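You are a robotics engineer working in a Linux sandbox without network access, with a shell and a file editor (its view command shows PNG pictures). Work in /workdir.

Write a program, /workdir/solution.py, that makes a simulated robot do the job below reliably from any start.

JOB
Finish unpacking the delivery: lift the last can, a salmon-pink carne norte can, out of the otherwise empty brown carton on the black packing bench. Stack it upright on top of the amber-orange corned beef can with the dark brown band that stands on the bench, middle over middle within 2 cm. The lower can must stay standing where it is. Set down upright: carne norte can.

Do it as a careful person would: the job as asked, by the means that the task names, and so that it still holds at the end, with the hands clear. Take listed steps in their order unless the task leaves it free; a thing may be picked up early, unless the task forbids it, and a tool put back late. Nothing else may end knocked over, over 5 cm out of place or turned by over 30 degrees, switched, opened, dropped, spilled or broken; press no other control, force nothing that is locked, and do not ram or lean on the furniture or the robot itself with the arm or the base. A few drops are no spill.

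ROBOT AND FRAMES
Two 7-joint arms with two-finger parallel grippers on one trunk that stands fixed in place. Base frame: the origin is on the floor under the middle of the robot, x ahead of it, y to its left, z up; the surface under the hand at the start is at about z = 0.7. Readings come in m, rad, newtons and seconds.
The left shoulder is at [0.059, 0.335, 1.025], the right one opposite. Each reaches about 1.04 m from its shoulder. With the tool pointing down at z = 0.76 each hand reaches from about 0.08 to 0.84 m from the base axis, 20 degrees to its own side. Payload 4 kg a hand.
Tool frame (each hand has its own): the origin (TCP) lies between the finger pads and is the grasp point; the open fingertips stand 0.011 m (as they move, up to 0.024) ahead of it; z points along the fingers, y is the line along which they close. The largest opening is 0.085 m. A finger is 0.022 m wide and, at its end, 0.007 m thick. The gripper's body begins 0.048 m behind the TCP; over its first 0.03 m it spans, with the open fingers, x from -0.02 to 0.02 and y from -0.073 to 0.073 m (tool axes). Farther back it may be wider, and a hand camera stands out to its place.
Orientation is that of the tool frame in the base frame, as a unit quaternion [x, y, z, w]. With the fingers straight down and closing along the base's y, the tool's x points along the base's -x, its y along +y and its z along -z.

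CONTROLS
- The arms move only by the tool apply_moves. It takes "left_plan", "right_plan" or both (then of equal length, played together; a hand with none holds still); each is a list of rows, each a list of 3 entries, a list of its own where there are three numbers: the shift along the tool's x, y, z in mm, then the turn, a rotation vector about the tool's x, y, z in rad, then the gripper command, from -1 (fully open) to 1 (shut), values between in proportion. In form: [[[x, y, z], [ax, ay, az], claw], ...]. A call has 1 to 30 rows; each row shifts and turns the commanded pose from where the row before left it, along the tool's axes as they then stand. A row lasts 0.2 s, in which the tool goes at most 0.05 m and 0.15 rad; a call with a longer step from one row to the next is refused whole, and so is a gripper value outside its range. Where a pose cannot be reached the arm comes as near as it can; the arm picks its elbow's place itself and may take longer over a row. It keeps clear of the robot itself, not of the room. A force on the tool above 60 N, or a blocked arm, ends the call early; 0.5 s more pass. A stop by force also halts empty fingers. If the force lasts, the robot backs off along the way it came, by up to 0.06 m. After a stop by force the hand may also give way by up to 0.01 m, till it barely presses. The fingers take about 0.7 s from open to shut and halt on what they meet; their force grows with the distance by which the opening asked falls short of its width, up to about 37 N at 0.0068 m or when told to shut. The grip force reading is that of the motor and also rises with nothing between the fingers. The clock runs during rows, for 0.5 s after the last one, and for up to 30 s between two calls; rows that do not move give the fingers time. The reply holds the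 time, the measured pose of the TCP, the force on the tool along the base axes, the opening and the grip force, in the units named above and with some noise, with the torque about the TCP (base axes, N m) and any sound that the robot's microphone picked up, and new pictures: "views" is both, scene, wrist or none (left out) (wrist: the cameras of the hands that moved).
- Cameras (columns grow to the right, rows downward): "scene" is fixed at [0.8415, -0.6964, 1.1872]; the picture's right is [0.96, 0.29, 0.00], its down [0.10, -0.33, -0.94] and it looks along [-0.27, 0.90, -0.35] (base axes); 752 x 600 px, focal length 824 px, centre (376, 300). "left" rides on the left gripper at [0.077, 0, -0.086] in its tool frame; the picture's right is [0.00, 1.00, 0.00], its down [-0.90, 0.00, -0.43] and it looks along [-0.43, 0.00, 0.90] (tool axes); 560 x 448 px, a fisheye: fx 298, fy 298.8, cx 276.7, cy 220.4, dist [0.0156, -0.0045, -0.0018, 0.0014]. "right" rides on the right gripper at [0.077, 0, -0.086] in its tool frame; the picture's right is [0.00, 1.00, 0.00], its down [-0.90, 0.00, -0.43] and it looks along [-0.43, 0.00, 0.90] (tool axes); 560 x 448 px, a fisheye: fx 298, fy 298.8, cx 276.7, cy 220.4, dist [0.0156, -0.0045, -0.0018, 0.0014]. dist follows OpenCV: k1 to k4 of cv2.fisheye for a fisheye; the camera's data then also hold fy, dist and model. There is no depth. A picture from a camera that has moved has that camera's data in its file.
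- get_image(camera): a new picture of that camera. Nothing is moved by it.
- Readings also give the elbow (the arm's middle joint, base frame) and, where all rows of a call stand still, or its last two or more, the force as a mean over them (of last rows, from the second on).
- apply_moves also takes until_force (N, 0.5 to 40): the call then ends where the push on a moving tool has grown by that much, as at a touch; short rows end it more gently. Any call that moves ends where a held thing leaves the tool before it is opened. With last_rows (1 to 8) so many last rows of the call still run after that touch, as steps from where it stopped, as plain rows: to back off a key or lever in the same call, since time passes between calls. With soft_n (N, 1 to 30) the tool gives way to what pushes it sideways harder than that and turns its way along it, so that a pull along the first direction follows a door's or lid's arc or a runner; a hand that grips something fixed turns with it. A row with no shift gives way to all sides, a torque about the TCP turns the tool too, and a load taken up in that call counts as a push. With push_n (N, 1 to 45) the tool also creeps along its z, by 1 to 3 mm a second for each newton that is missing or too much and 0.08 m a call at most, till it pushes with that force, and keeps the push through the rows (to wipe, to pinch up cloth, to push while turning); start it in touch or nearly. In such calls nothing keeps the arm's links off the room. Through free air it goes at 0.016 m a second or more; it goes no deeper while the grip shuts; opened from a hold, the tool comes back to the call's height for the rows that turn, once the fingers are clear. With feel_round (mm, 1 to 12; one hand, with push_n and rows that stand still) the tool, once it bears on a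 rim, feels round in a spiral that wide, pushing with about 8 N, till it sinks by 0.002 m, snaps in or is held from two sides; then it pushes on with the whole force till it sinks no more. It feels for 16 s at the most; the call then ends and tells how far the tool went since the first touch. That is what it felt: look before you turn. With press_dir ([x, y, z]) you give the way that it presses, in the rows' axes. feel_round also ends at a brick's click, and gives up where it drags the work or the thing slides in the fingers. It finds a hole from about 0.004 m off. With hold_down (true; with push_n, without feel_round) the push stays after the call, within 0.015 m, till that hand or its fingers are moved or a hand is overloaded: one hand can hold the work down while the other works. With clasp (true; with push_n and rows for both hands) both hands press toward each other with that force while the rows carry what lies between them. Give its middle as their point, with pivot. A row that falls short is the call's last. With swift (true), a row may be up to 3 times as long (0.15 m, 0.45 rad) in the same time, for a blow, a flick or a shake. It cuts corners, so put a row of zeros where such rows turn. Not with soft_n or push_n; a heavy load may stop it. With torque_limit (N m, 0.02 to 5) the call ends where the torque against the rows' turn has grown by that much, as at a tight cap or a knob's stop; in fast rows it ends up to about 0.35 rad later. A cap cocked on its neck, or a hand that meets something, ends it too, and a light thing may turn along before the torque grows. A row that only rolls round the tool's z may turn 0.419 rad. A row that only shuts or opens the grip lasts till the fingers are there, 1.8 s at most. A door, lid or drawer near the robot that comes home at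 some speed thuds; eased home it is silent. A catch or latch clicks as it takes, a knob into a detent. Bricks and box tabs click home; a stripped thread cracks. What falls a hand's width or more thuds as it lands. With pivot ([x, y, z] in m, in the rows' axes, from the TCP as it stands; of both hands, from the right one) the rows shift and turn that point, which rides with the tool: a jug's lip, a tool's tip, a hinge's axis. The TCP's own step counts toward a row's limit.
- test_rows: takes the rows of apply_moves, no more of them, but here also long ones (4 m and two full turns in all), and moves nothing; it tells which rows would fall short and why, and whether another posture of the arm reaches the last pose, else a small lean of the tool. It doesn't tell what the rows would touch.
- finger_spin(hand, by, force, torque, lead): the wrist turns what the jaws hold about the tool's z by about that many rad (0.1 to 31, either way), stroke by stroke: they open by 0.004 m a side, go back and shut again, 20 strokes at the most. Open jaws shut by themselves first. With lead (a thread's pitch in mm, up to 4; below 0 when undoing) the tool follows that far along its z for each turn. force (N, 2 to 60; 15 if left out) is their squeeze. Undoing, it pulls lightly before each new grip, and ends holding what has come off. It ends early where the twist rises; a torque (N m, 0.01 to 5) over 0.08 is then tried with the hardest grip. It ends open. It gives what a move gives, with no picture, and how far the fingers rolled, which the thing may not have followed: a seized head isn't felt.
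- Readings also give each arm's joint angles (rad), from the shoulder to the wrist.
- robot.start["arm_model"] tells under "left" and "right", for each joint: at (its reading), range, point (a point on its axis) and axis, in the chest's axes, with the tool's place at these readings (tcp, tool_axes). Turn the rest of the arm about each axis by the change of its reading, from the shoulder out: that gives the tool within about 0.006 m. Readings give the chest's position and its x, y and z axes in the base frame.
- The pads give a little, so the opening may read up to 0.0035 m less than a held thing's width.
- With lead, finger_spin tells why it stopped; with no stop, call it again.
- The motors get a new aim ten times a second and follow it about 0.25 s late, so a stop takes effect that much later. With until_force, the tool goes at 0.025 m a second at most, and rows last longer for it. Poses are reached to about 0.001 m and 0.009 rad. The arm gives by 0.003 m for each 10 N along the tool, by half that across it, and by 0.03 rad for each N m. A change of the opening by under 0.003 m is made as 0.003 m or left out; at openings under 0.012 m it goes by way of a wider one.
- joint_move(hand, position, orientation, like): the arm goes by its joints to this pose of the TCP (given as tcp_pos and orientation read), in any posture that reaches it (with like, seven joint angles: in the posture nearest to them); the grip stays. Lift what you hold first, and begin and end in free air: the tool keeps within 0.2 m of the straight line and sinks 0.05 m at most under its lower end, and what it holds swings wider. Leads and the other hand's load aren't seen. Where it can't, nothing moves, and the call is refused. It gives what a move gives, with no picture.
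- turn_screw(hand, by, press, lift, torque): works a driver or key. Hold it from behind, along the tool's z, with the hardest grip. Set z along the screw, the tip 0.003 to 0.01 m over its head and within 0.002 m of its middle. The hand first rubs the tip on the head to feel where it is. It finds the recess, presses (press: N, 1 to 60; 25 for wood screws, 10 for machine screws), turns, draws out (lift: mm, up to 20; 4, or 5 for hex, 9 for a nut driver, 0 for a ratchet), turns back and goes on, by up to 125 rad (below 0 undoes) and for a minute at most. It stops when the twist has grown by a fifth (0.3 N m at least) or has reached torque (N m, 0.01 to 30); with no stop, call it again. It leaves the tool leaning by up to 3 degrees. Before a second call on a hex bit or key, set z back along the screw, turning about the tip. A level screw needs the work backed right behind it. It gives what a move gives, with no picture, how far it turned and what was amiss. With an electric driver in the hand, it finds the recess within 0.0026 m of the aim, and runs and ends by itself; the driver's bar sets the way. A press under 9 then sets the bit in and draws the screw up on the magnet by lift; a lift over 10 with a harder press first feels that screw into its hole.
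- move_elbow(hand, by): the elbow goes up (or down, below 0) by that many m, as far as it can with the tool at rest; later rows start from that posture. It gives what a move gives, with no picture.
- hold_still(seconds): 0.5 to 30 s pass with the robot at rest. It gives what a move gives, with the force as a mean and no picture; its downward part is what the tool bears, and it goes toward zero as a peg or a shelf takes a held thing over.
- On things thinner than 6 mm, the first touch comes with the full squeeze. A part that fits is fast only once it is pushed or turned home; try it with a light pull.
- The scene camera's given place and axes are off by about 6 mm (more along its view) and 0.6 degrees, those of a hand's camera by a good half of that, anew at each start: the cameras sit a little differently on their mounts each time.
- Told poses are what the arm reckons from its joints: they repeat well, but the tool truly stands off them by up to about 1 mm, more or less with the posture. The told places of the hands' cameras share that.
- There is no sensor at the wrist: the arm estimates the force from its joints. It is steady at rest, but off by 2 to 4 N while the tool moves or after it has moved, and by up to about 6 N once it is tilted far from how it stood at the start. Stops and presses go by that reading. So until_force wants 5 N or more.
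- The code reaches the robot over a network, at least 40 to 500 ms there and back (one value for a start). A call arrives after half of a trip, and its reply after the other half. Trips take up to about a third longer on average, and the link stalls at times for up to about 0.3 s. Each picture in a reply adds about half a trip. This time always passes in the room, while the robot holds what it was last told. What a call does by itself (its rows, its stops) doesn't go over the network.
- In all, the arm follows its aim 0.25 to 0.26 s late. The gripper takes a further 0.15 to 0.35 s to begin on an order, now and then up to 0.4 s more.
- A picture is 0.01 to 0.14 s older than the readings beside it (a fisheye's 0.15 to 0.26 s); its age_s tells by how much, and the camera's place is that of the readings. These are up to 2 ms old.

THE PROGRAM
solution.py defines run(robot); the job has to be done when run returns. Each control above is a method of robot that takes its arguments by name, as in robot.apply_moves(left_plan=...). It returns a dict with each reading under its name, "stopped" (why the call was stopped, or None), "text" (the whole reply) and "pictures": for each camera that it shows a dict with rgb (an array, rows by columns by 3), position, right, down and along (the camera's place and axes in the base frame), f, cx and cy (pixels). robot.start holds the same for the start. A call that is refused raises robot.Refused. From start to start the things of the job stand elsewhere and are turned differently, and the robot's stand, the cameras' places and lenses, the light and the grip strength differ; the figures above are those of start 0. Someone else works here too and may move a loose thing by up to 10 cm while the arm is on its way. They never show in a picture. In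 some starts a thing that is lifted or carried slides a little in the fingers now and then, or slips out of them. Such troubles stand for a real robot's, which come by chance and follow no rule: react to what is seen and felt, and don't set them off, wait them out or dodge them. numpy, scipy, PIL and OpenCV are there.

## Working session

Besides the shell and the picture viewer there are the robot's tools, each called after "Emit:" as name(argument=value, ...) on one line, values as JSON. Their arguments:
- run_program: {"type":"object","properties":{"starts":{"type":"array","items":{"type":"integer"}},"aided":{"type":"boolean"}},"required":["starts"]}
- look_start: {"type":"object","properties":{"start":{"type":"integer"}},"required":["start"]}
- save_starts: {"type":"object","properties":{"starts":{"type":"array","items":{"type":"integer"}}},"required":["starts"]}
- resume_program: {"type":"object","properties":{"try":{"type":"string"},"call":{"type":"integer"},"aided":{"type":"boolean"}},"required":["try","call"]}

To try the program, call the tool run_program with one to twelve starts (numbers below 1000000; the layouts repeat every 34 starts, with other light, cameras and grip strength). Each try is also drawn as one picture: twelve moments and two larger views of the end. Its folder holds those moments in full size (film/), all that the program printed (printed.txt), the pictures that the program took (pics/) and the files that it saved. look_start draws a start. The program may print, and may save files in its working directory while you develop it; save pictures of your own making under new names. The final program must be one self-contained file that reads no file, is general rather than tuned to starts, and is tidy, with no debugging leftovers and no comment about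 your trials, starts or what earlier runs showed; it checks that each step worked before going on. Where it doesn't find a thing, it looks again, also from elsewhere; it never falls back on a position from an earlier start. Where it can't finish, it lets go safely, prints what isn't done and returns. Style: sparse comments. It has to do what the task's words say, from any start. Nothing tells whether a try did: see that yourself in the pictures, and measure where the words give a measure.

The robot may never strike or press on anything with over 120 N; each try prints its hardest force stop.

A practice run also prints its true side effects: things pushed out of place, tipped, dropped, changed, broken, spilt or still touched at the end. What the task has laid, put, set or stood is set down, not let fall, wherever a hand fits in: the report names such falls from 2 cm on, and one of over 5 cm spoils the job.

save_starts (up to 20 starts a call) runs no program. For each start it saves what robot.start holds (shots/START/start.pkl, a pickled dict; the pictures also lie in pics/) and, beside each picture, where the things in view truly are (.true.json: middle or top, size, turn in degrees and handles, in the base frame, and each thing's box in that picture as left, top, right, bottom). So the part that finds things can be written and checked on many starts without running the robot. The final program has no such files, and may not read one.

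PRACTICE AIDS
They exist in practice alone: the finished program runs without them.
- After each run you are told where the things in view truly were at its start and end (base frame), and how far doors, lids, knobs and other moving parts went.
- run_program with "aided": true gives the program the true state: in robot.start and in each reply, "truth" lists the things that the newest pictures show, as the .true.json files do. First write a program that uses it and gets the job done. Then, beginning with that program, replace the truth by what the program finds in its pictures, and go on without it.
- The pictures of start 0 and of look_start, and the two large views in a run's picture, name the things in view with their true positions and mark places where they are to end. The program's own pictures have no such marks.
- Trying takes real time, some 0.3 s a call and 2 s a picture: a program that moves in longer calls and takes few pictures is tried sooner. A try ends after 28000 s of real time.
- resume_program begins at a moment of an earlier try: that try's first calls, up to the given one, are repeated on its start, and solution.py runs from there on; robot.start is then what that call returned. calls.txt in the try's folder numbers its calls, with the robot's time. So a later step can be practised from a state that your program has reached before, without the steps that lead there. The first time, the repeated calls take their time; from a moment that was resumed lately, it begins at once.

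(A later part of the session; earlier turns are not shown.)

Emit:
run_program(starts=[2060,2063,2064,2065,2066,2067,2069,2070,2072,2073])

```text
start 2060: the program ran to its end; ended at 152 s after 74 calls; force stops 0; side effects: none; picture: runs/029_start2060/film.png
truly, at the start (base frame, m): carne norte can middle [0.883, -0.042, 0.748], turned -90.0 degrees; corned beef can middle [0.651, -0.184, 0.744], turned -125.0 degrees; snack carton right flap middle [0.762, 0.206, 0.843], turned to 184.0 degrees (shut 0.0, open 130.0); corn chip bag middle [0.698, 0.345, 0.887], turned 101.0 degrees; can carton front flap middle [0.744, -0.05, 0.833], turned to 252.0 degrees (shut 0.0, open 130.0); can carton left flap middle [0.838, 0.148, 0.904], turned to 118.0 degrees (shut 0.0, open 130.0); corn chip bag middle [0.696, 0.355, 0.846], turned 90.0 degrees; choco bite bag middle [0.714, 0.303, 0.751], turned -82.0 degrees; cracker bag middle [0.713, 0.37, 0.813], turned -76.0 degrees; cheese puff bag middle [0.681, 0.438, 0.877], turned -97.0 degrees; choco bite bag middle [0.843, 0.305, 0.876], turned -107.0 degrees; tomato sardine can middle [0.56, -0.18, 0.744], turned -90.0 degrees; cheese puff bag middle [0.815, 0.346, 0.846], turned 85.0 degrees; snack carton front flap middle [0.616, 0.443, 0.792], turned to 250.0 degrees (shut 0.0, open 130.0); cracker bag middle [0.723, 0.346, 0.736], turned -106.0 degrees; corn chip bag middle [0.823, 0.317, 0.779], turned -94.0 degrees
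truly, at the end (base frame, m): carne norte can middle [0.65, -0.184, 0.828], turned -89.0 degrees; corned beef can middle [0.651, -0.184, 0.744], turned -125.0 degrees; can carton front flap middle [0.744, -0.05, 0.833], turned to 252.0 degrees (shut 0.0, open 130.0); can carton right flap middle [0.867, -0.233, 0.838], turned to 232.0 degrees (shut 0.0, open 130.0); tomato sardine can middle [0.56, -0.18, 0.744], turned -90.0 degrees; can carton left flap middle [0.838, 0.148, 0.904], turned to 118.0 degrees (shut 0.0, open 130.0); snack carton right flap middle [0.762, 0.206, 0.843], turned to 184.0 degrees (shut 0.0, open 130.0); can carton back flap middle [0.944, -0.021, 0.916], turned to 106.0 degrees (shut 0.0, open 130.0); can carton middle [0.841, -0.055, 0.786], turned -90.0 degrees; meat loaf can middle [1.02, -0.196, 1.03], turned -15.0 degrees; afritada can middle [1.021, -0.141, 1.03], turned -142.0 degrees; corn chip bag middle [0.698, 0.345, 0.887], turned 101.0 degrees; smoked sardine can middle [1.02, -0.196, 0.946], turned -152.0 degrees; spanish sardine can middle [1.021, -0.141, 0.946], turned -40.0 degrees; chili sardine can middle [1.019, -0.085, 1.034], turned 48.0 degrees; corn oil sardine can middle [1.019, -0.085, 0.946], turned -82.0 degrees
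truly, parts that move: snack carton right flap turns from 0 (shut) to 130 (open) degrees: 184 at the start, 184 to 184 on the way, 184 at the end; can carton front flap turns from 0 (shut) to 130 (open) degrees: 252 at the start, 252 to 252 on the way, 252 at the end; can carton left flap turns from 0 (shut) to 130 (open) degrees: 118 at the start, 118 to 118 on the way, 118 at the end; snack carton front flap turns from 0 (shut) to 130 (open) degrees: 250 at the start, 250 to 250 on the way, 250 at the end; can carton right flap turns from 0 (shut) to 130 (open) degrees: 232 at the start, 232 to 232 on the way, 232 at the end; can carton back flap turns from 0 (shut) to 130 (open) degrees: 106 at the start, 106 to 106 on the way, 106 at the end
Done: the carne norte can stands on the corned beef can.

start 2063: the program ran to its end; ended at 102 s after 43 calls; force stops 0; side effects: none; picture: runs/029_start2063/film.png
truly, at the start (base frame, m): carne norte can middle [0.883, -0.142, 0.748], turned -90.0 degrees; corned beef can middle [0.501, 0.078, 0.744], turned 29.0 degrees; corn chip bag middle [0.698, 0.245, 0.887], turned 101.0 degrees; corn chip bag middle [0.696, 0.255, 0.846], turned 90.0 degrees; cheese puff bag middle [0.681, 0.338, 0.877], turned -97.0 degrees; snack carton front flap middle [0.616, 0.343, 0.792], turned to 250.0 degrees (shut 0.0, open 130.0); cracker bag middle [0.713, 0.27, 0.813], turned -76.0 degrees; snack carton right flap middle [0.762, 0.106, 0.843], turned to 184.0 degrees (shut 0.0, open 130.0); tomato sardine can middle [0.56, -0.28, 0.744], turned -90.0 degrees; choco bite bag middle [0.714, 0.203, 0.751], turned -82.0 degrees; choco bite bag middle [0.702, 0.384, 0.839], turned 169.0 degrees;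 mackerel can middle [0.515, 0.39, 0.744], turned -71.0 degrees; wafer bag middle [0.684, 0.444, 0.896], turned -101.0 degrees; cheese puff bag middle [0.815, 0.246, 0.846], turned 85.0 degrees; choco bite bag middle [0.824, 0.317, 0.912], turned 128.0 degrees; choco bite bag middle [0.843, 0.205, 0.876], turned -107.0 degrees
truly, at the end (base frame, m): carne norte can middle [0.5, 0.077, 0.828], turned -45.0 degrees; corned beef can middle [0.5, 0.078, 0.744], turned 29.0 degrees; cheese puff bag middle [0.681, 0.338, 0.877], turned -97.0 degrees; corn chip bag middle [0.698, 0.245, 0.887], turned 101.0 degrees; snack carton front flap middle [0.616, 0.343, 0.792], turned to 250.0 degrees (shut 0.0, open 130.0); corn chip bag middle [0.696, 0.255, 0.846], turned 90.0 degrees; mackerel can middle [0.515, 0.39, 0.744], turned -71.0 degrees; wafer bag middle [0.684, 0.444, 0.896], turned -101.0 degrees; snack carton right flap middle [0.762, 0.106, 0.843], turned to 184.0 degrees (shut 0.0, open 130.0); choco bite bag middle [0.702, 0.384, 0.839], turned 169.0 degrees; cracker bag middle [0.713, 0.27, 0.813], turned -76.0 degrees; milk candy bag middle [0.699, 0.452, 0.863], turned -14.0 degrees; can carton left flap middle [0.838, 0.048, 0.904], turned to 118.0 degrees (shut 0.0, open 130.0); choco bite bag middle [0.714, 0.203, 0.751], turned -82.0 degrees; prawn cracker bag middle [0.716, 0.435, 0.803], turned 104.0 degrees; can carton front flap middle [0.744, -0.15, 0.833], turned to 252.0 degrees (shut 0.0, open 130.0)
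truly, parts that move: snack carton front flap turns from 0 (shut) to 130 (open) degrees: 250 at the start, 250 to 250 on the way, 250 at the end; snack carton right flap turns from 0 (shut) to 130 (open) degrees: 184 at the start, 184 to 184 on the way, 184 at the end; can carton front flap turns from 0 (shut) to 130 (open) degrees: 252 at the start, 252 to 252 on the way, 252 at the end; can carton left flap turns from 0 (shut) to 130 (open) degrees: 118 at the start, 118 to 118 on the way, 118 at the end; can carton back flap turns from 0 (shut) to 130 (open) degrees: 106 at the start, 106 to 106 on the way, 106 at the end; can carton right flap turns from 0 (shut) to 130 (open) degrees: 232 at the start, 232 to 232 on the way, 232 at the end
Done: the carne norte can stands on the corned beef can.

start 2064: the program ran to its end; ended at 93 s after 41 calls; force stops 0; side effects: none; picture: runs/029_start2064/film.png
truly, at the start (base frame, m): carne norte can middle [0.883, -0.042, 0.748], turned -90.0 degrees; corned beef can middle [0.469, 0.023, 0.744], turned 96.0 degrees; tomato sardine can middle [0.56, -0.18, 0.744], turned -90.0 degrees; can carton front flap middle [0.744, -0.05, 0.833], turned to 252.0 degrees (shut 0.0, open 130.0); corn chip bag middle [0.698, 0.345, 0.887], turned 101.0 degrees; can carton right flap middle [0.867, -0.233, 0.838], turned to 232.0 degrees (shut 0.0, open 130.0); corn chip bag middle [0.696, 0.355, 0.846], turned 90.0 degrees; snack carton right flap middle [0.762, 0.206, 0.843], turned to 184.0 degrees (shut 0.0, open 130.0); cheese puff bag middle [0.681, 0.438, 0.877], turned -97.0 degrees; can carton left flap middle [0.838, 0.148, 0.904], turned to 118.0 degrees (shut 0.0, open 130.0);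 cracker bag middle [0.713, 0.37, 0.813], turned -76.0 degrees; can carton middle [0.84, -0.055, 0.786], turned -90.0 degrees; snack carton front flap middle [0.616, 0.443, 0.792], turned to 250.0 degrees (shut 0.0, open 130.0)
truly, at the end (base frame, m): carne norte can middle [0.468, 0.023, 0.828], turned -100.0 degrees; corned beef can middle [0.469, 0.023, 0.744], turned 96.0 degrees; corn chip bag middle [0.698, 0.345, 0.887], turned 101.0 degrees; corn chip bag middle [0.696, 0.355, 0.846], turned 90.0 degrees; can carton front flap middle [0.744, -0.05, 0.833], turned to 252.0 degrees (shut 0.0, open 130.0); cheese puff bag middle [0.681, 0.438, 0.877], turned -97.0 degrees; tomato sardine can middle [0.56, -0.18, 0.744], turned -90.0 degrees; snack carton right flap middle [0.762, 0.206, 0.843], turned to 184.0 degrees (shut 0.0, open 130.0); snack carton front flap middle [0.616, 0.443, 0.792], turned to 250.0 degrees (shut 0.0, open 130.0); cracker bag middle [0.713, 0.37, 0.813], turned -76.0 degrees; choco bite bag middle [0.714, 0.303, 0.751], turned -82.0 degrees; mackerel can middle [0.515, 0.49, 0.744], turned -71.0 degrees; can carton left flap middle [0.838, 0.148, 0.904], turned to 118.0 degrees (shut 0.0, open 130.0); cracker bag middle [0.723, 0.346, 0.736], turned -106.0 degrees; wafer bag middle [0.684, 0.544, 0.896], turned -101.0 degrees; cheese puff bag middle [0.815, 0.346, 0.846], turned 85.0 degrees
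truly, parts that move: can carton front flap turns from 0 (shut) to 130 (open) degrees: 252 at the start, 252 to 252 on the way, 252 at the end; can carton right flap turns from 0 (shut) to 130 (open) degrees: 232 at the start, 232 to 232 on the way, 232 at the end; snack carton right flap turns from 0 (shut) to 130 (open) degrees: 184 at the start, 184 to 184 on the way, 184 at the end; can carton left flap turns from 0 (shut) to 130 (open) degrees: 118 at the start, 118 to 118 on the way, 118 at the end; snack carton front flap turns from 0 (shut) to 130 (open) degrees: 250 at the start, 250 to 250 on the way, 250 at the end; can carton back flap turns from 0 (shut) to 130 (open) degrees: 106 at the start, 106 to 106 on the way, 106 at the end
Done: the carne norte can stands on the corned beef can.

start 2065: the program ran to its end; ended at 99 s after 45 calls; force stops 0; side effects: none; picture: runs/029_start2065/film.png
truly, at the start (base frame, m): carne norte can middle [0.883, -0.042, 0.748], turned -90.0 degrees; corned beef can middle [0.458, -0.183, 0.744], turned 149.0 degrees; corn chip bag middle [0.698, 0.345, 0.887], turned 101.0 degrees; snack carton right flap middle [0.762, 0.206, 0.843], turned to 184.0 degrees (shut 0.0, open 130.0); corn chip bag middle [0.696, 0.355, 0.846], turned 90.0 degrees; cracker bag middle [0.713, 0.37, 0.813], turned -76.0 degrees; cheese puff bag middle [0.681, 0.438, 0.877], turned -97.0 degrees; can carton left flap middle [0.838, 0.148, 0.904], turned to 118.0 degrees (shut 0.0, open 130.0); choco bite bag middle [0.714, 0.303, 0.751], turned -82.0 degrees; snack carton front flap middle [0.616, 0.443, 0.792], turned to 250.0 degrees (shut 0.0, open 130.0); can carton front flap middle [0.744,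 -0.05, 0.833], turned to 252.0 degrees (shut 0.0, open 130.0); choco bite bag middle [0.843, 0.305, 0.876], turned -107.0 degrees; cracker bag middle [0.723, 0.346, 0.736], turned -106.0 degrees; cheese puff bag middle [0.815, 0.346, 0.846], turned 85.0 degrees; tomato sardine can middle [0.56, -0.18, 0.744], turned -90.0 degrees; choco bite bag middle [0.824, 0.417, 0.912], turned 128.0 degrees
truly, at the end (base frame, m): carne norte can middle [0.455, -0.183, 0.828], turned -135.0 degrees; corned beef can middle [0.456, -0.183, 0.744], turned 149.0 degrees; tomato sardine can middle [0.56, -0.18, 0.744], turned -90.0 degrees; can carton front flap middle [0.744, -0.05, 0.833], turned to 252.0 degrees (shut 0.0, open 130.0); snack carton right flap middle [0.762, 0.206, 0.843], turned to 184.0 degrees (shut 0.0, open 130.0); can carton left flap middle [0.838, 0.148, 0.904], turned to 118.0 degrees (shut 0.0, open 130.0); corn chip bag middle [0.698, 0.345, 0.887], turned 101.0 degrees; corn chip bag middle [0.696, 0.355, 0.846], turned 90.0 degrees
truly, parts that move: snack carton right flap turns from 0 (shut) to 130 (open) degrees: 184 at the start, 184 to 184 on the way, 184 at the end; can carton left flap turns from 0 (shut) to 130 (open) degrees: 118 at the start, 118 to 118 on the way, 118 at the end; snack carton front flap turns from 0 (shut) to 130 (open) degrees: 250 at the start, 250 to 250 on the way, 250 at the end; can carton front flap turns from 0 (shut) to 130 (open) degrees: 252 at the start, 252 to 252 on the way, 252 at the end; can carton right flap turns from 0 (shut) to 130 (open) degrees: 232 at the start, 232 to 232 on the way, 232 at the end; can carton back flap turns from 0 (shut) to 130 (open) degrees: 106 at the start, 106 to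 106 on the way, 106 at the end
Done: the carne norte can stands on the corned beef can.

start 2066: the program ran to its end; ended at 101 s after 41 calls; force stops 0; side effects: none; picture: runs/029_start2066/film.png
truly, at the start (base frame, m): carne norte can middle [0.883, -0.092, 0.748], turned -90.0 degrees; corned beef can middle [0.637, 0.072, 0.744], turned -13.0 degrees; tomato sardine can middle [0.56, -0.23, 0.744], turned -90.0 degrees; can carton front flap middle [0.744, -0.1, 0.833], turned to 252.0 degrees (shut 0.0, open 130.0); corn chip bag middle [0.698, 0.295, 0.887], turned 101.0 degrees; corn chip bag middle [0.696, 0.305, 0.846], turned 90.0 degrees; snack carton right flap middle [0.762, 0.156, 0.843], turned to 184.0 degrees (shut 0.0, open 130.0); cheese puff bag middle [0.681, 0.388, 0.877], turned -97.0 degrees; snack carton front flap middle [0.616, 0.393, 0.792], turned to 250.0 degrees (shut 0.0, open 130.0); cracker bag middle [0.713, 0.32, 0.813], turned -76.0 degrees; can carton right flap middle [0.867, -0.283, 0.838], turned to 232.0 degrees (shut 0.0, open 130.0); choco bite bag middle [0.714, 0.253, 0.751], turned -82.0 degrees; can carton left flap middle [0.838, 0.098, 0.904], turned to 118.0 degrees (shut 0.0, open 130.0); mackerel can middle [0.515, 0.44, 0.744], turned -71.0 degrees
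truly, at the end (base frame, m): carne norte can middle [0.637, 0.07, 0.828], turned -77.0 degrees; corned beef can middle [0.637, 0.071, 0.744], turned -14.0 degrees; corn chip bag middle [0.698, 0.295, 0.887], turned 101.0 degrees; snack carton right flap middle [0.762, 0.156, 0.843], turned to 184.0 degrees (shut 0.0, open 130.0); can carton left flap middle [0.838, 0.098, 0.904], turned to 118.0 degrees (shut 0.0, open 130.0); corn chip bag middle [0.696, 0.305, 0.846], turned 90.0 degrees; cheese puff bag middle [0.681, 0.388, 0.877], turned -97.0 degrees; can carton front flap middle [0.744, -0.1, 0.833], turned to 252.0 degrees (shut 0.0, open 130.0); cracker bag middle [0.713, 0.32, 0.813], turned -76.0 degrees; snack carton front flap middle [0.616, 0.393, 0.792], turned to 250.0 degrees (shut 0.0, open 130.0); choco bite bag middle [0.843, 0.255, 0.876], turned -107.0 degrees; wafer bag middle [0.684, 0.494, 0.896], turned -101.0 degrees; choco bite bag middle [0.714, 0.253, 0.751], turned -82.0 degrees; cheese puff bag middle [0.815, 0.296, 0.846], turned 85.0 degrees; choco bite bag middle [0.824, 0.367, 0.912], turned 128.0 degrees; mackerel can middle [0.515, 0.44, 0.744], turned -71.0 degrees
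truly, parts that move: can carton front flap turns from 0 (shut) to 130 (open) degrees: 252 at the start, 252 to 252 on the way, 252 at the end; snack carton right flap turns from 0 (shut) to 130 (open) degrees: 184 at the start, 184 to 184 on the way, 184 at the end; snack carton front flap turns from 0 (shut) to 130 (open) degrees: 250 at the start, 250 to 250 on the way, 250 at the end; can carton right flap turns from 0 (shut) to 130 (open) degrees: 232 at the start, 232 to 232 on the way, 232 at the end; can carton left flap turns from 0 (shut) to 130 (open) degrees: 118 at the start, 118 to 118 on the way, 118 at the end; can carton back flap turns from 0 (shut) to 130 (open) degrees: 106 at the start, 106 to 106 on the way, 106 at the end
Done: the carne norte can stands on the corned beef can.

start 2067: the program ran to its end; ended at 83 s after 41 calls; force stops 0; side effects: none; picture: runs/029_start2067/film.png
truly, at the start (base frame, m): carne norte can middle [0.883, 0.008, 0.748], turned -90.0 degrees; corned beef can middle [0.599, 0.232, 0.744], turned -77.0 degrees; corn chip bag middle [0.698, 0.395, 0.887], turned 101.0 degrees; corn chip bag middle [0.696, 0.405, 0.846], turned 90.0 degrees; snack carton right flap middle [0.762, 0.256, 0.843], turned to 184.0 degrees (shut 0.0, open 130.0); cheese puff bag middle [0.681, 0.488, 0.877], turned -97.0 degrees; cracker bag middle [0.713, 0.42, 0.813], turned -76.0 degrees; snack carton front flap middle [0.616, 0.493, 0.792], turned to 250.0 degrees (shut 0.0, open 130.0); choco bite bag middle [0.714, 0.353, 0.751], turned -82.0 degrees; can carton left flap middle [0.838, 0.198, 0.904], turned to 118.0 degrees (shut 0.0, open 130.0); tomato sardine can middle [0.56, -0.13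, 0.744], turned -90.0 degrees; cheese puff bag middle [0.815, 0.396, 0.846], turned 85.0 degrees; choco bite bag middle [0.843, 0.355, 0.876], turned -107.0 degrees; choco bite bag middle [0.824, 0.467, 0.912], turned 128.0 degrees; wafer bag middle [0.684, 0.594, 0.896], turned -101.0 degrees; can carton front flap middle [0.744, 0.0, 0.833], turned to 252.0 degrees (shut 0.0, open 130.0)
truly, at the end (base frame, m): carne norte can middle [0.598, 0.232, 0.828], turned -69.0 degrees; corned beef can middle [0.599, 0.232, 0.744], turned -77.0 degrees; corn chip bag middle [0.698, 0.395, 0.887], turned 101.0 degrees; snack carton right flap middle [0.762, 0.256, 0.843], turned to 184.0 degrees (shut 0.0, open 130.0); corn chip bag middle [0.696, 0.405, 0.846], turned 90.0 degrees; can carton left flap middle [0.838, 0.199, 0.904], turned to 118.0 degrees (shut 0.0, open 130.0); can carton front flap middle [0.744, 0.0, 0.833], turned to 252.0 degrees (shut 0.0, open 130.0); cracker bag middle [0.713, 0.42, 0.813], turned -76.0 degrees; cheese puff bag middle [0.681, 0.488, 0.877], turned -97.0 degrees; choco bite bag middle [0.843, 0.355, 0.876], turned -107.0 degrees; choco bite bag middle [0.714, 0.353, 0.751], turned -82.0 degrees; cheese puff bag middle [0.815, 0.396, 0.846], turned 85.0 degrees; tomato sardine can middle [0.56, -0.13, 0.744], turned -90.0 degrees; choco bite bag middle [0.824, 0.467, 0.912], turned 128.0 degrees; snack carton front flap middle [0.616, 0.493, 0.792], turned to 250.0 degrees (shut 0.0, open 130.0); cracker bag middle [0.723, 0.396, 0.736], turned -106.0 degrees
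truly, parts that move: snack carton right flap turns from 0 (shut) to 130 (open) degrees: 184 at the start, 184 to 184 on the way, 184 at the end; snack carton front flap turns from 0 (shut) to 130 (open) degrees: 250 at the start, 250 to 250 on the way, 250 at the end; can carton left flap turns from 0 (shut) to 130 (open) degrees: 118 at the start, 118 to 118 on the way, 118 at the end; can carton front flap turns from 0 (shut) to 130 (open) degrees: 252 at the start, 252 to 252 on the way, 252 at the end; can carton right flap turns from 0 (shut) to 130 (open) degrees: 232 at the start, 232 to 232 on the way, 232 at the end; can carton back flap turns from 0 (shut) to 130 (open) degrees: 106 at the start, 106 to 106 on the way, 106 at the end
Done: the carne norte can stands on the corned beef can.

start 2069: the program ran to its end; ended at 87 s after 41 calls; force stops 0; side effects: none; picture: runs/029_start2069/film.png
truly, at the start (base frame, m): carne norte can middle [0.883, -0.092, 0.748], turned -90.0 degrees; corned beef can middle [0.663, -0.001, 0.744], turned 76.0 degrees; tomato sardine can middle [0.56, -0.23, 0.744], turned -90.0 degrees; can carton front flap middle [0.744, -0.1, 0.833], turned to 252.0 degrees (shut 0.0, open 130.0); corn chip bag middle [0.698, 0.295, 0.887], turned 101.0 degrees; corn chip bag middle [0.696, 0.305, 0.846], turned 90.0 degrees; cheese puff bag middle [0.681, 0.388, 0.877], turned -97.0 degrees; snack carton right flap middle [0.762, 0.156, 0.843], turned to 184.0 degrees (shut 0.0, open 130.0); can carton right flap middle [0.867, -0.283, 0.838], turned to 232.0 degrees (shut 0.0, open 130.0); snack carton front flap middle [0.616, 0.393, 0.792], turned to 250.0 degrees (shut 0.0, open 130.0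); cracker bag middle [0.713, 0.32, 0.813], turned -76.0 degrees
truly, at the end (base frame, m): carne norte can middle [0.661, -0.002, 0.828], turned -105.0 degrees; corned beef can middle [0.661, -0.001, 0.744], turned 77.0 degrees; corn chip bag middle [0.698, 0.295, 0.887], turned 101.0 degrees; can carton front flap middle [0.744, -0.1, 0.833], turned to 252.0 degrees (shut 0.0, open 130.0); can carton left flap middle [0.838, 0.098, 0.904], turned to 118.0 degrees (shut 0.0, open 130.0); corn chip bag middle [0.696, 0.305, 0.846], turned 90.0 degrees; snack carton right flap middle [0.762, 0.156, 0.843], turned to 184.0 degrees (shut 0.0, open 130.0); cheese puff bag middle [0.681, 0.388, 0.877], turned -97.0 degrees; cracker bag middle [0.713, 0.32, 0.813], turned -76.0 degrees; can carton back flap middle [0.944, -0.071, 0.916], turned to 106.0 degrees (shut 0.0, open 130.0); choco bite bag middle [0.843, 0.255, 0.876], turned -107.0 degrees; choco bite bag middle [0.714, 0.253, 0.751], turned -82.0 degrees; cheese puff bag middle [0.815, 0.296, 0.846], turned 85.0 degrees; snack carton front flap middle [0.616, 0.393, 0.792], turned to 250.0 degrees (shut 0.0, open 130.0); choco bite bag middle [0.824, 0.367, 0.912], turned 128.0 degrees; can carton middle [0.84, -0.105, 0.786], turned -90.0 degrees
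truly, parts that move: can carton front flap turns from 0 (shut) to 130 (open) degrees: 252 at the start, 252 to 252 on the way, 252 at the end; snack carton right flap turns from 0 (shut) to 130 (open) degrees: 184 at the start, 184 to 184 on the way, 184 at the end; can carton right flap turns from 0 (shut) to 130 (open) degrees: 232 at the start, 232 to 232 on the way, 232 at the end; snack carton front flap turns from 0 (shut) to 130 (open) degrees: 250 at the start, 250 to 250 on the way, 250 at the end; can carton left flap turns from 0 (shut) to 130 (open) degrees: 118 at the start, 118 to 118 on the way, 118 at the end; can carton back flap turns from 0 (shut) to 130 (open) degrees: 106 at the start, 106 to 106 on the way, 106 at the end
Done: the carne norte can stands on the corned beef can.

start 2070: the program ran to its end; ended at 82 s after 41 calls; force stops 0; side effects: none; picture: runs/029_start2070/film.png
truly, at the start (base frame, m): carne norte can middle [0.883, -0.042, 0.748], turned -90.0 degrees; corned beef can middle [0.602, -0.018, 0.744], turned 79.0 degrees; corn chip bag middle [0.698, 0.345, 0.887], turned 101.0 degrees; corn chip bag middle [0.696, 0.355, 0.846], turned 90.0 degrees; snack carton right flap middle [0.762, 0.206, 0.843], turned to 184.0 degrees (shut 0.0, open 130.0); cheese puff bag middle [0.681, 0.438, 0.877], turned -97.0 degrees; cracker bag middle [0.713, 0.37, 0.813], turned -76.0 degrees; snack carton front flap middle [0.616, 0.443, 0.792], turned to 250.0 degrees (shut 0.0, open 130.0); choco bite bag middle [0.714, 0.303, 0.751], turned -82.0 degrees; can carton left flap middle [0.838, 0.148, 0.904], turned to 118.0 degrees (shut 0.0, open 130.0); tomato sardine can middle [0.56, -0.18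, 0.744], turned -90.0 degrees; cheese puff bag middle [0.815, 0.346, 0.846], turned 85.0 degrees; mackerel can middle [0.515, 0.49, 0.744], turned -71.0 degrees; can carton front flap middle [0.744, -0.05, 0.833], turned to 252.0 degrees (shut 0.0, open 130.0); choco bite bag middle [0.824, 0.417, 0.912], turned 128.0 degrees; wafer bag middle [0.684, 0.544, 0.896], turned -101.0 degrees
truly, at the end (base frame, m): carne norte can middle [0.601, -0.018, 0.828], turned -106.0 degrees; corned beef can middle [0.601, -0.018, 0.744], turned 79.0 degrees; can carton front flap middle [0.744, -0.05, 0.833], turned to 252.0 degrees (shut 0.0, open 130.0); corn chip bag middle [0.698, 0.345, 0.887], turned 101.0 degrees; snack carton right flap middle [0.762, 0.206, 0.843], turned to 184.0 degrees (shut 0.0, open 130.0); can carton left flap middle [0.838, 0.148, 0.904], turned to 118.0 degrees (shut 0.0, open 130.0); corn chip bag middle [0.696, 0.355, 0.846], turned 90.0 degrees; tomato sardine can middle [0.56, -0.18, 0.744], turned -90.0 degrees; cheese puff bag middle [0.681, 0.438, 0.877], turned -97.0 degrees; cracker bag middle [0.713, 0.37, 0.813], turned -76.0 degrees; can carton back flap middle [0.944, -0.021, 0.916], turned to 106.0 degrees (shut 0.0, open 130.0); can carton middle [0.84, -0.055, 0.786], turned -90.0 degrees; choco bite bag middle [0.714, 0.303, 0.751], turned -82.0 degrees; snack carton front flap middle [0.616, 0.443, 0.792], turned to 250.0 degrees (shut 0.0, open 130.0); choco bite bag middle [0.843, 0.305, 0.876], turned -107.0 degrees; can carton right flap middle [0.867, -0.233, 0.838], turned to 232.0 degrees (shut 0.0, open 130.0)
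truly, parts that move: snack carton right flap turns from 0 (shut) to 130 (open) degrees: 184 at the start, 184 to 184 on the way, 184 at the end; snack carton front flap turns from 0 (shut) to 130 (open) degrees: 250 at the start, 250 to 250 on the way, 250 at the end; can carton left flap turns from 0 (shut) to 130 (open) degrees: 118 at the start, 118 to 118 on the way, 118 at the end; can carton front flap turns from 0 (shut) to 130 (open) degrees: 252 at the start, 252 to 252 on the way, 252 at the end; can carton right flap turns from 0 (shut) to 130 (open) degrees: 232 at the start, 232 to 232 on the way, 232 at the end; can carton back flap turns from 0 (shut) to 130 (open) degrees: 106 at the start, 106 to 106 on the way, 106 at the end
Done: the carne norte can stands on the corned beef can.

start 2072: the program ran to its end; ended at 87 s after 41 calls; force stops 0; side effects: none; picture: runs/029_start2072/film.png
truly, at the start (base frame, m): carne norte can middle [0.883, -0.042, 0.748], turned -90.0 degrees; corned beef can middle [0.571, -0.041, 0.744], turned 129.0 degrees; tomato sardine can middle [0.56, -0.18, 0.744], turned -90.0 degrees; corn chip bag middle [0.698, 0.345, 0.887], turned 101.0 degrees; snack carton right flap middle [0.762, 0.206, 0.843], turned to 184.0 degrees (shut 0.0, open 130.0); corn chip bag middle [0.696, 0.355, 0.846], turned 90.0 degrees; can carton front flap middle [0.744, -0.049, 0.833], turned to 252.0 degrees (shut 0.0, open 130.0); can carton left flap middle [0.838, 0.149, 0.904], turned to 118.0 degrees (shut 0.0, open 130.0); cheese puff bag middle [0.681, 0.438, 0.877], turned -97.0 degrees; cracker bag middle [0.713, 0.371, 0.813], turned -76.0 degrees; choco bite bag middle [0.714, 0.303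, 0.751], turned -82.0 degrees; snack carton front flap middle [0.616, 0.443, 0.792], turned to 250.0 degrees (shut 0.0, open 130.0)
truly, at the end (base frame, m): carne norte can middle [0.569, -0.041, 0.828], turned -105.0 degrees; corned beef can middle [0.57, -0.041, 0.744], turned 129.0 degrees; can carton front flap middle [0.744, -0.049, 0.833], turned to 252.0 degrees (shut 0.0, open 130.0); corn chip bag middle [0.698, 0.345, 0.887], turned 101.0 degrees; tomato sardine can middle [0.56, -0.18, 0.744], turned -90.0 degrees; snack carton right flap middle [0.762, 0.206, 0.843], turned to 184.0 degrees (shut 0.0, open 130.0); corn chip bag middle [0.696, 0.355, 0.846], turned 90.0 degrees; can carton left flap middle [0.838, 0.149, 0.904], turned to 118.0 degrees (shut 0.0, open 130.0); cheese puff bag middle [0.681, 0.438, 0.877], turned -97.0 degrees; cracker bag middle [0.713, 0.371, 0.813], turned -76.0 degrees; choco bite bag middle [0.714, 0.303, 0.751], turned -82.0 degrees; can carton middle [0.84, -0.055, 0.786], turned -90.0 degrees; can carton back flap middle [0.944, -0.021, 0.916], turned to 106.0 degrees (shut 0.0, open 130.0); snack carton front flap middle [0.616, 0.443, 0.792], turned to 250.0 degrees (shut 0.0, open 130.0); can carton right flap middle [0.867, -0.232, 0.838], turned to 232.0 degrees (shut 0.0, open 130.0); choco bite bag middle [0.843, 0.306, 0.876], turned -107.0 degrees
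truly, parts that move: snack carton right flap turns from 0 (shut) to 130 (open) degrees: 184 at the start, 184 to 184 on the way, 184 at the end; can carton front flap turns from 0 (shut) to 130 (open) degrees: 252 at the start, 252 to 252 on the way, 252 at the end; can carton left flap turns from 0 (shut) to 130 (open) degrees: 118 at the start, 118 to 118 on the way, 118 at the end; snack carton front flap turns from 0 (shut) to 130 (open) degrees: 250 at the start, 250 to 250 on the way, 250 at the end; can carton right flap turns from 0 (shut) to 130 (open) degrees: 232 at the start, 232 to 232 on the way, 232 at the end; can carton back flap turns from 0 (shut) to 130 (open) degrees: 106 at the start, 106 to 106 on the way, 106 at the end
Done: the carne norte can stands on the corned beef can.

start 2073: the program ran to its end; ended at 83 s after 41 calls; force stops 0; side effects: none; picture: runs/029_start2073/film.png
truly, at the start (base frame, m): carne norte can middle [0.883, -0.042, 0.748], turned -90.0 degrees; corned beef can middle [0.505, -0.102, 0.744], turned -121.0 degrees; corn chip bag middle [0.698, 0.345, 0.887], turned 101.0 degrees; tomato sardine can middle [0.56, -0.18, 0.744], turned -90.0 degrees; corn chip bag middle [0.696, 0.355, 0.846], turned 90.0 degrees; snack carton right flap middle [0.762, 0.206, 0.843], turned to 184.0 degrees (shut 0.0, open 130.0); cheese puff bag middle [0.681, 0.438, 0.877], turned -97.0 degrees; cracker bag middle [0.713, 0.37, 0.813], turned -76.0 degrees; can carton left flap middle [0.838, 0.148, 0.904], turned to 118.0 degrees (shut 0.0, open 130.0); snack carton front flap middle [0.616, 0.443, 0.792], turned to 250.0 degrees (shut 0.0, open 130.0); choco bite bag middle [0.714, 0.303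, 0.751], turned -82.0 degrees; can carton front flap middle [0.744, -0.05, 0.833], turned to 252.0 degrees (shut 0.0, open 130.0); choco bite bag middle [0.843, 0.305, 0.876], turned -107.0 degrees; cheese puff bag middle [0.815, 0.346, 0.846], turned 85.0 degrees; choco bite bag middle [0.703, 0.484, 0.839], turned 169.0 degrees; choco bite bag middle [0.824, 0.417, 0.912], turned 128.0 degrees
truly, at the end (base frame, m): carne norte can middle [0.504, -0.103, 0.828], turned -105.0 degrees; corned beef can middle [0.505, -0.103, 0.744], turned -121.0 degrees; tomato sardine can middle [0.56, -0.18, 0.744], turned -90.0 degrees; can carton front flap middle [0.744, -0.05, 0.833], turned to 252.0 degrees (shut 0.0, open 130.0); snack carton right flap middle [0.762, 0.206, 0.843], turned to 184.0 degrees (shut 0.0, open 130.0); corn chip bag middle [0.698, 0.345, 0.887], turned 101.0 degrees; corn chip bag middle [0.696, 0.355, 0.846], turned 90.0 degrees; can carton left flap middle [0.838, 0.148, 0.904], turned to 118.0 degrees (shut 0.0, open 130.0); can carton right flap middle [0.867, -0.233, 0.838], turned to 232.0 degrees (shut 0.0, open 130.0); choco bite bag middle [0.714, 0.303, 0.751], turned -82.0 degrees; cracker bag middle [0.713, 0.37, 0.813], turned -76.0 degrees; can carton middle [0.841, -0.055, 0.786], turned -90.0 degrees; cheese puff bag middle [0.681, 0.438, 0.877], turned -97.0 degrees
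truly, parts that move: snack carton right flap turns from 0 (shut) to 130 (open) degrees: 184 at the start, 184 to 184 on the way, 184 at the end; can carton left flap turns from 0 (shut) to 130 (open) degrees: 118 at the start, 118 to 118 on the way, 118 at the end; snack carton front flap turns from 0 (shut) to 130 (open) degrees: 250 at the start, 250 to 250 on the way, 250 at the end; can carton front flap turns from 0 (shut) to 130 (open) degrees: 252 at the start, 252 to 252 on the way, 252 at the end; can carton right flap turns from 0 (shut) to 130 (open) degrees: 232 at the start, 232 to 232 on the way, 232 at the end; can carton back flap turns from 0 (shut) to 130 (open) degrees: 106 at the start, 106 to 106 on the way, 106 at the end
Done: the carne norte can stands on the corned beef can.
```

View /workdir/runs/028_start2041/film.png

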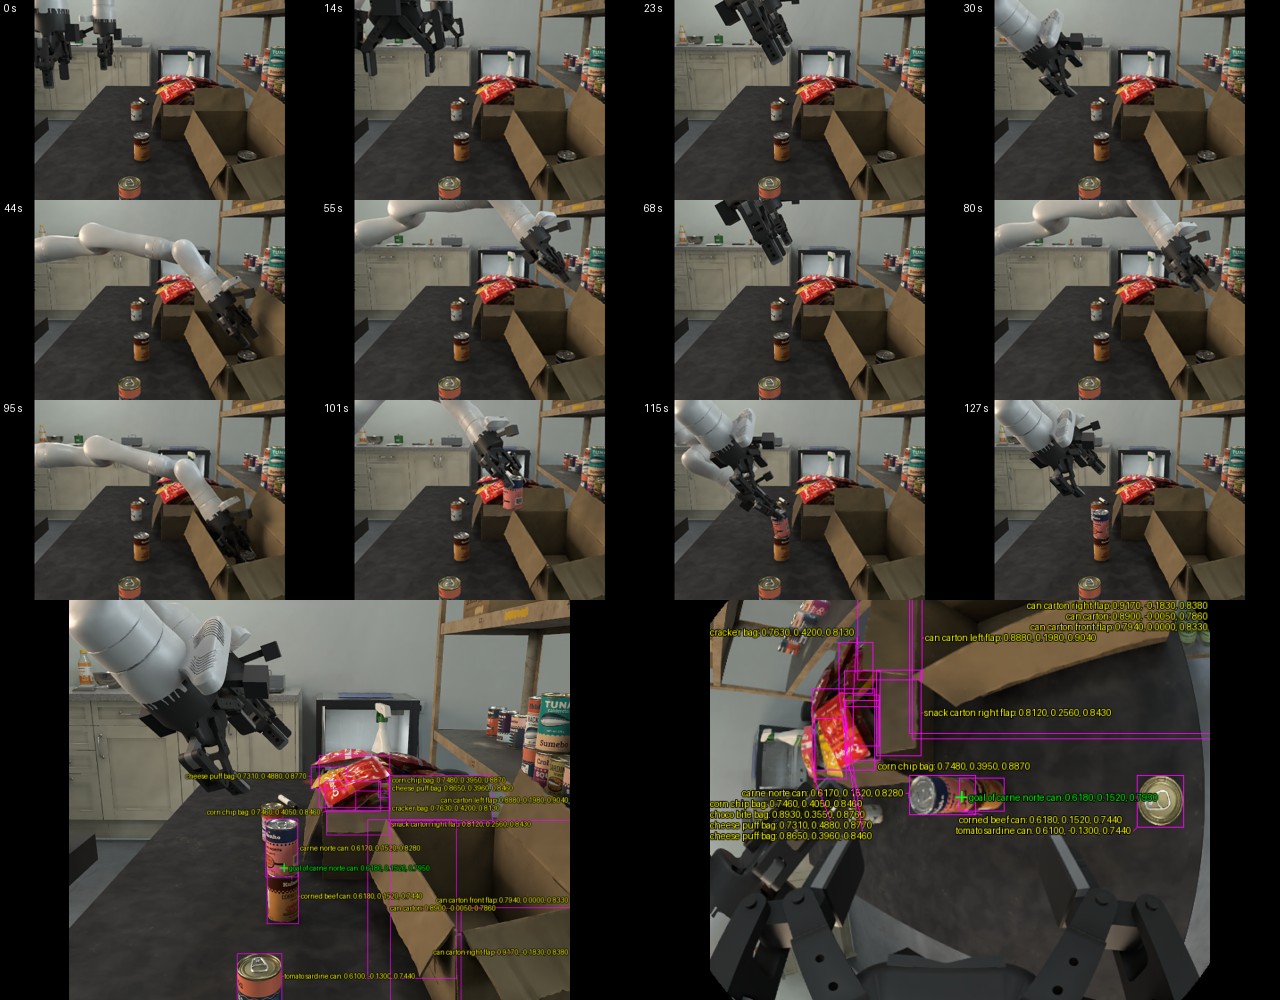

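View /workdir/runs/029_start2060/film.png

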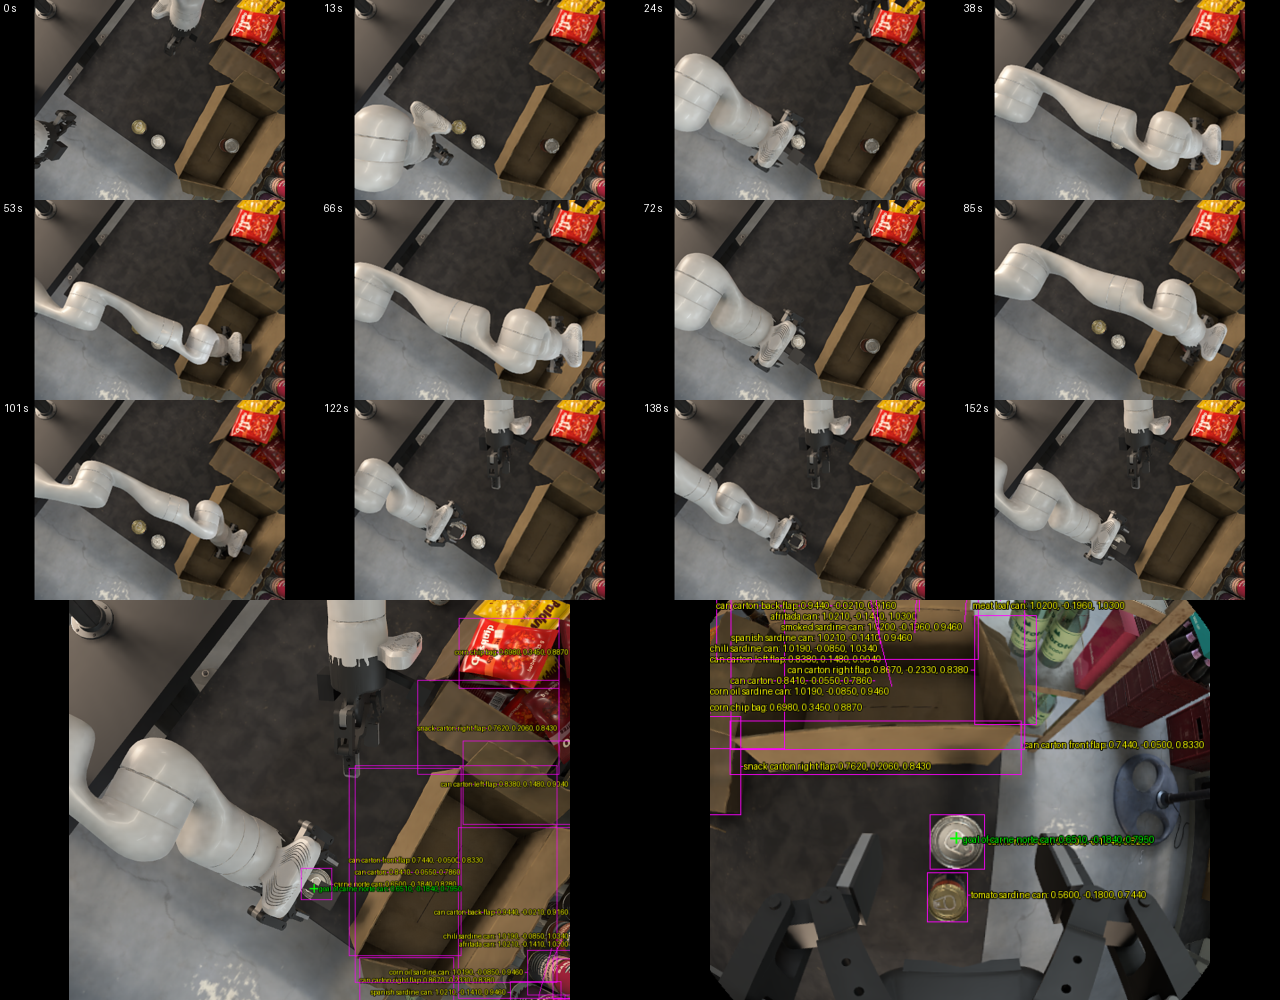

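```bash
cd /workdir; for s in 2060 2065; do echo "== $s"; awk '{d=$2-p; p=$2; printf "%s:%s%.1f ", $1, substr($4,1,1), d}' runs/029_start$s/calls.txt; echo; done; md5sum solution.py runs/029_start2073/solution.py runs/028_start2040/solution.py; grep -n -i -E "open\(|pickle|truth|debug|trial|start [0-9]" solution.py; grep -n "#" solution.py | cut -c1-150
```

```text
== 2060
1:a3.0 2:j4.8 3:j5.2 4:g0.2 5:g0.2 6:j5.2 7:j4.6 8:g0.2 9:g0.3 10:g0.2 11:a7.6 12:g0.2 13:g0.3 14:a5.6 15:g0.2 16:a8.1 17:g0.2 18:a3.7 19:g0.2 20:g0.4 21:a2.7 22:a1.6 23:a3.5 24:j4.8 25:a2.9 26:a1.7 27:j3.6 28:g0.1 29:g0.3 30:g0.3 31:a7.3 32:g0.2 33:g0.3 34:a5.6 35:g0.2 36:a8.1 37:g0.2 38:a3.7 39:g0.2 40:g0.5 41:a2.7 42:a4.1 43:g0.2 44:a2.4 45:a3.1 46:a3.9 47:g0.2 48:g0.4 49:a2.2 50:g0.2 51:g0.4 52:a2.5 53:a1.9 54:g0.2 55:g0.3 56:a3.1 57:a1.3 58:g0.2 59:g0.5 60:a2.2 61:g0.2 62:g0.4 63:a2.0 64:a1.3 65:a1.3 66:a2.8 67:a1.3 68:a1.9 69:a1.8 70:a1.4 71:a2.5 72:a2.3 73:g0.2 74:a2.5 
== 2065
1:a3.0 2:j5.0 3:j5.2 4:g0.2 5:g0.4 6:j5.3 7:j4.6 8:g0.2 9:g0.4 10:g0.4 11:a5.1 12:g0.3 13:g0.4 14:g0.4 15:a6.8 16:g0.3 17:g0.4 18:a6.6 19:g0.2 20:a8.3 21:g0.3 22:a3.8 23:g0.3 24:g0.5 25:a2.5 26:a4.2 27:g0.3 28:a2.3 29:a4.1 30:a4.0 31:g0.2 32:g0.5 33:a2.3 34:g0.3 35:g0.5 36:a2.2 37:a2.6 38:a1.3 39:a2.0 40:a2.0 41:a1.3 42:a2.3 43:a2.4 44:g0.2 45:a2.6 
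6bfd833eb727e6b5aead8d2d514ba95b  solution.py
6bfd833eb727e6b5aead8d2d514ba95b  runs/029_start2073/solution.py
6bfd833eb727e6b5aead8d2d514ba95b  runs/028_start2040/solution.py
17:NEST = 0.004  # how far a can's foot sinks into the rim of the can below
20:WRIST, REACH = 0.3095, (0.33, 0.731)  # wrist behind the TCP, and its range from the shoulder
22:POSTURE = [0.1, 0.4, -0.2, 1.3, 0.15, 1.3, 0.5]  # elbow up, with room left at every joint
23:HOVER = 0.055  # the carried can's foot over the lower can's lid
24:LOOK, CROSS = BENCH + 0.205, BENCH + 0.228  # its height while the lower can is sighted, and over the carton
27:# ---------------------------------------------------------------- geometry
93:# ---------------------------------------------------------------- pictures
510:# ---------------------------------------------------------------- the robot
616:# ---------------------------------------------------------------- the job
635:        self.yaw = self.tilt = None  # the hand's turn over the lower can, and the lean at which its load hangs plumb
636:        self.foot = self.lid_bias = None  # the held can's foot in the tool frame; the camera's error on its lid
637:        self.aim = self.aim_from_side = None  # the lower can's lid, as each hand's camera sees it
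638:        self.wary = True  # the lower can has yet to be seen again where it was sighted
644:    # Looking
737:    # Taking the can
812:    # Carrying it
922:    # Stacking it
1028:    # Righting it after a fall
1118:    # The whole job
```

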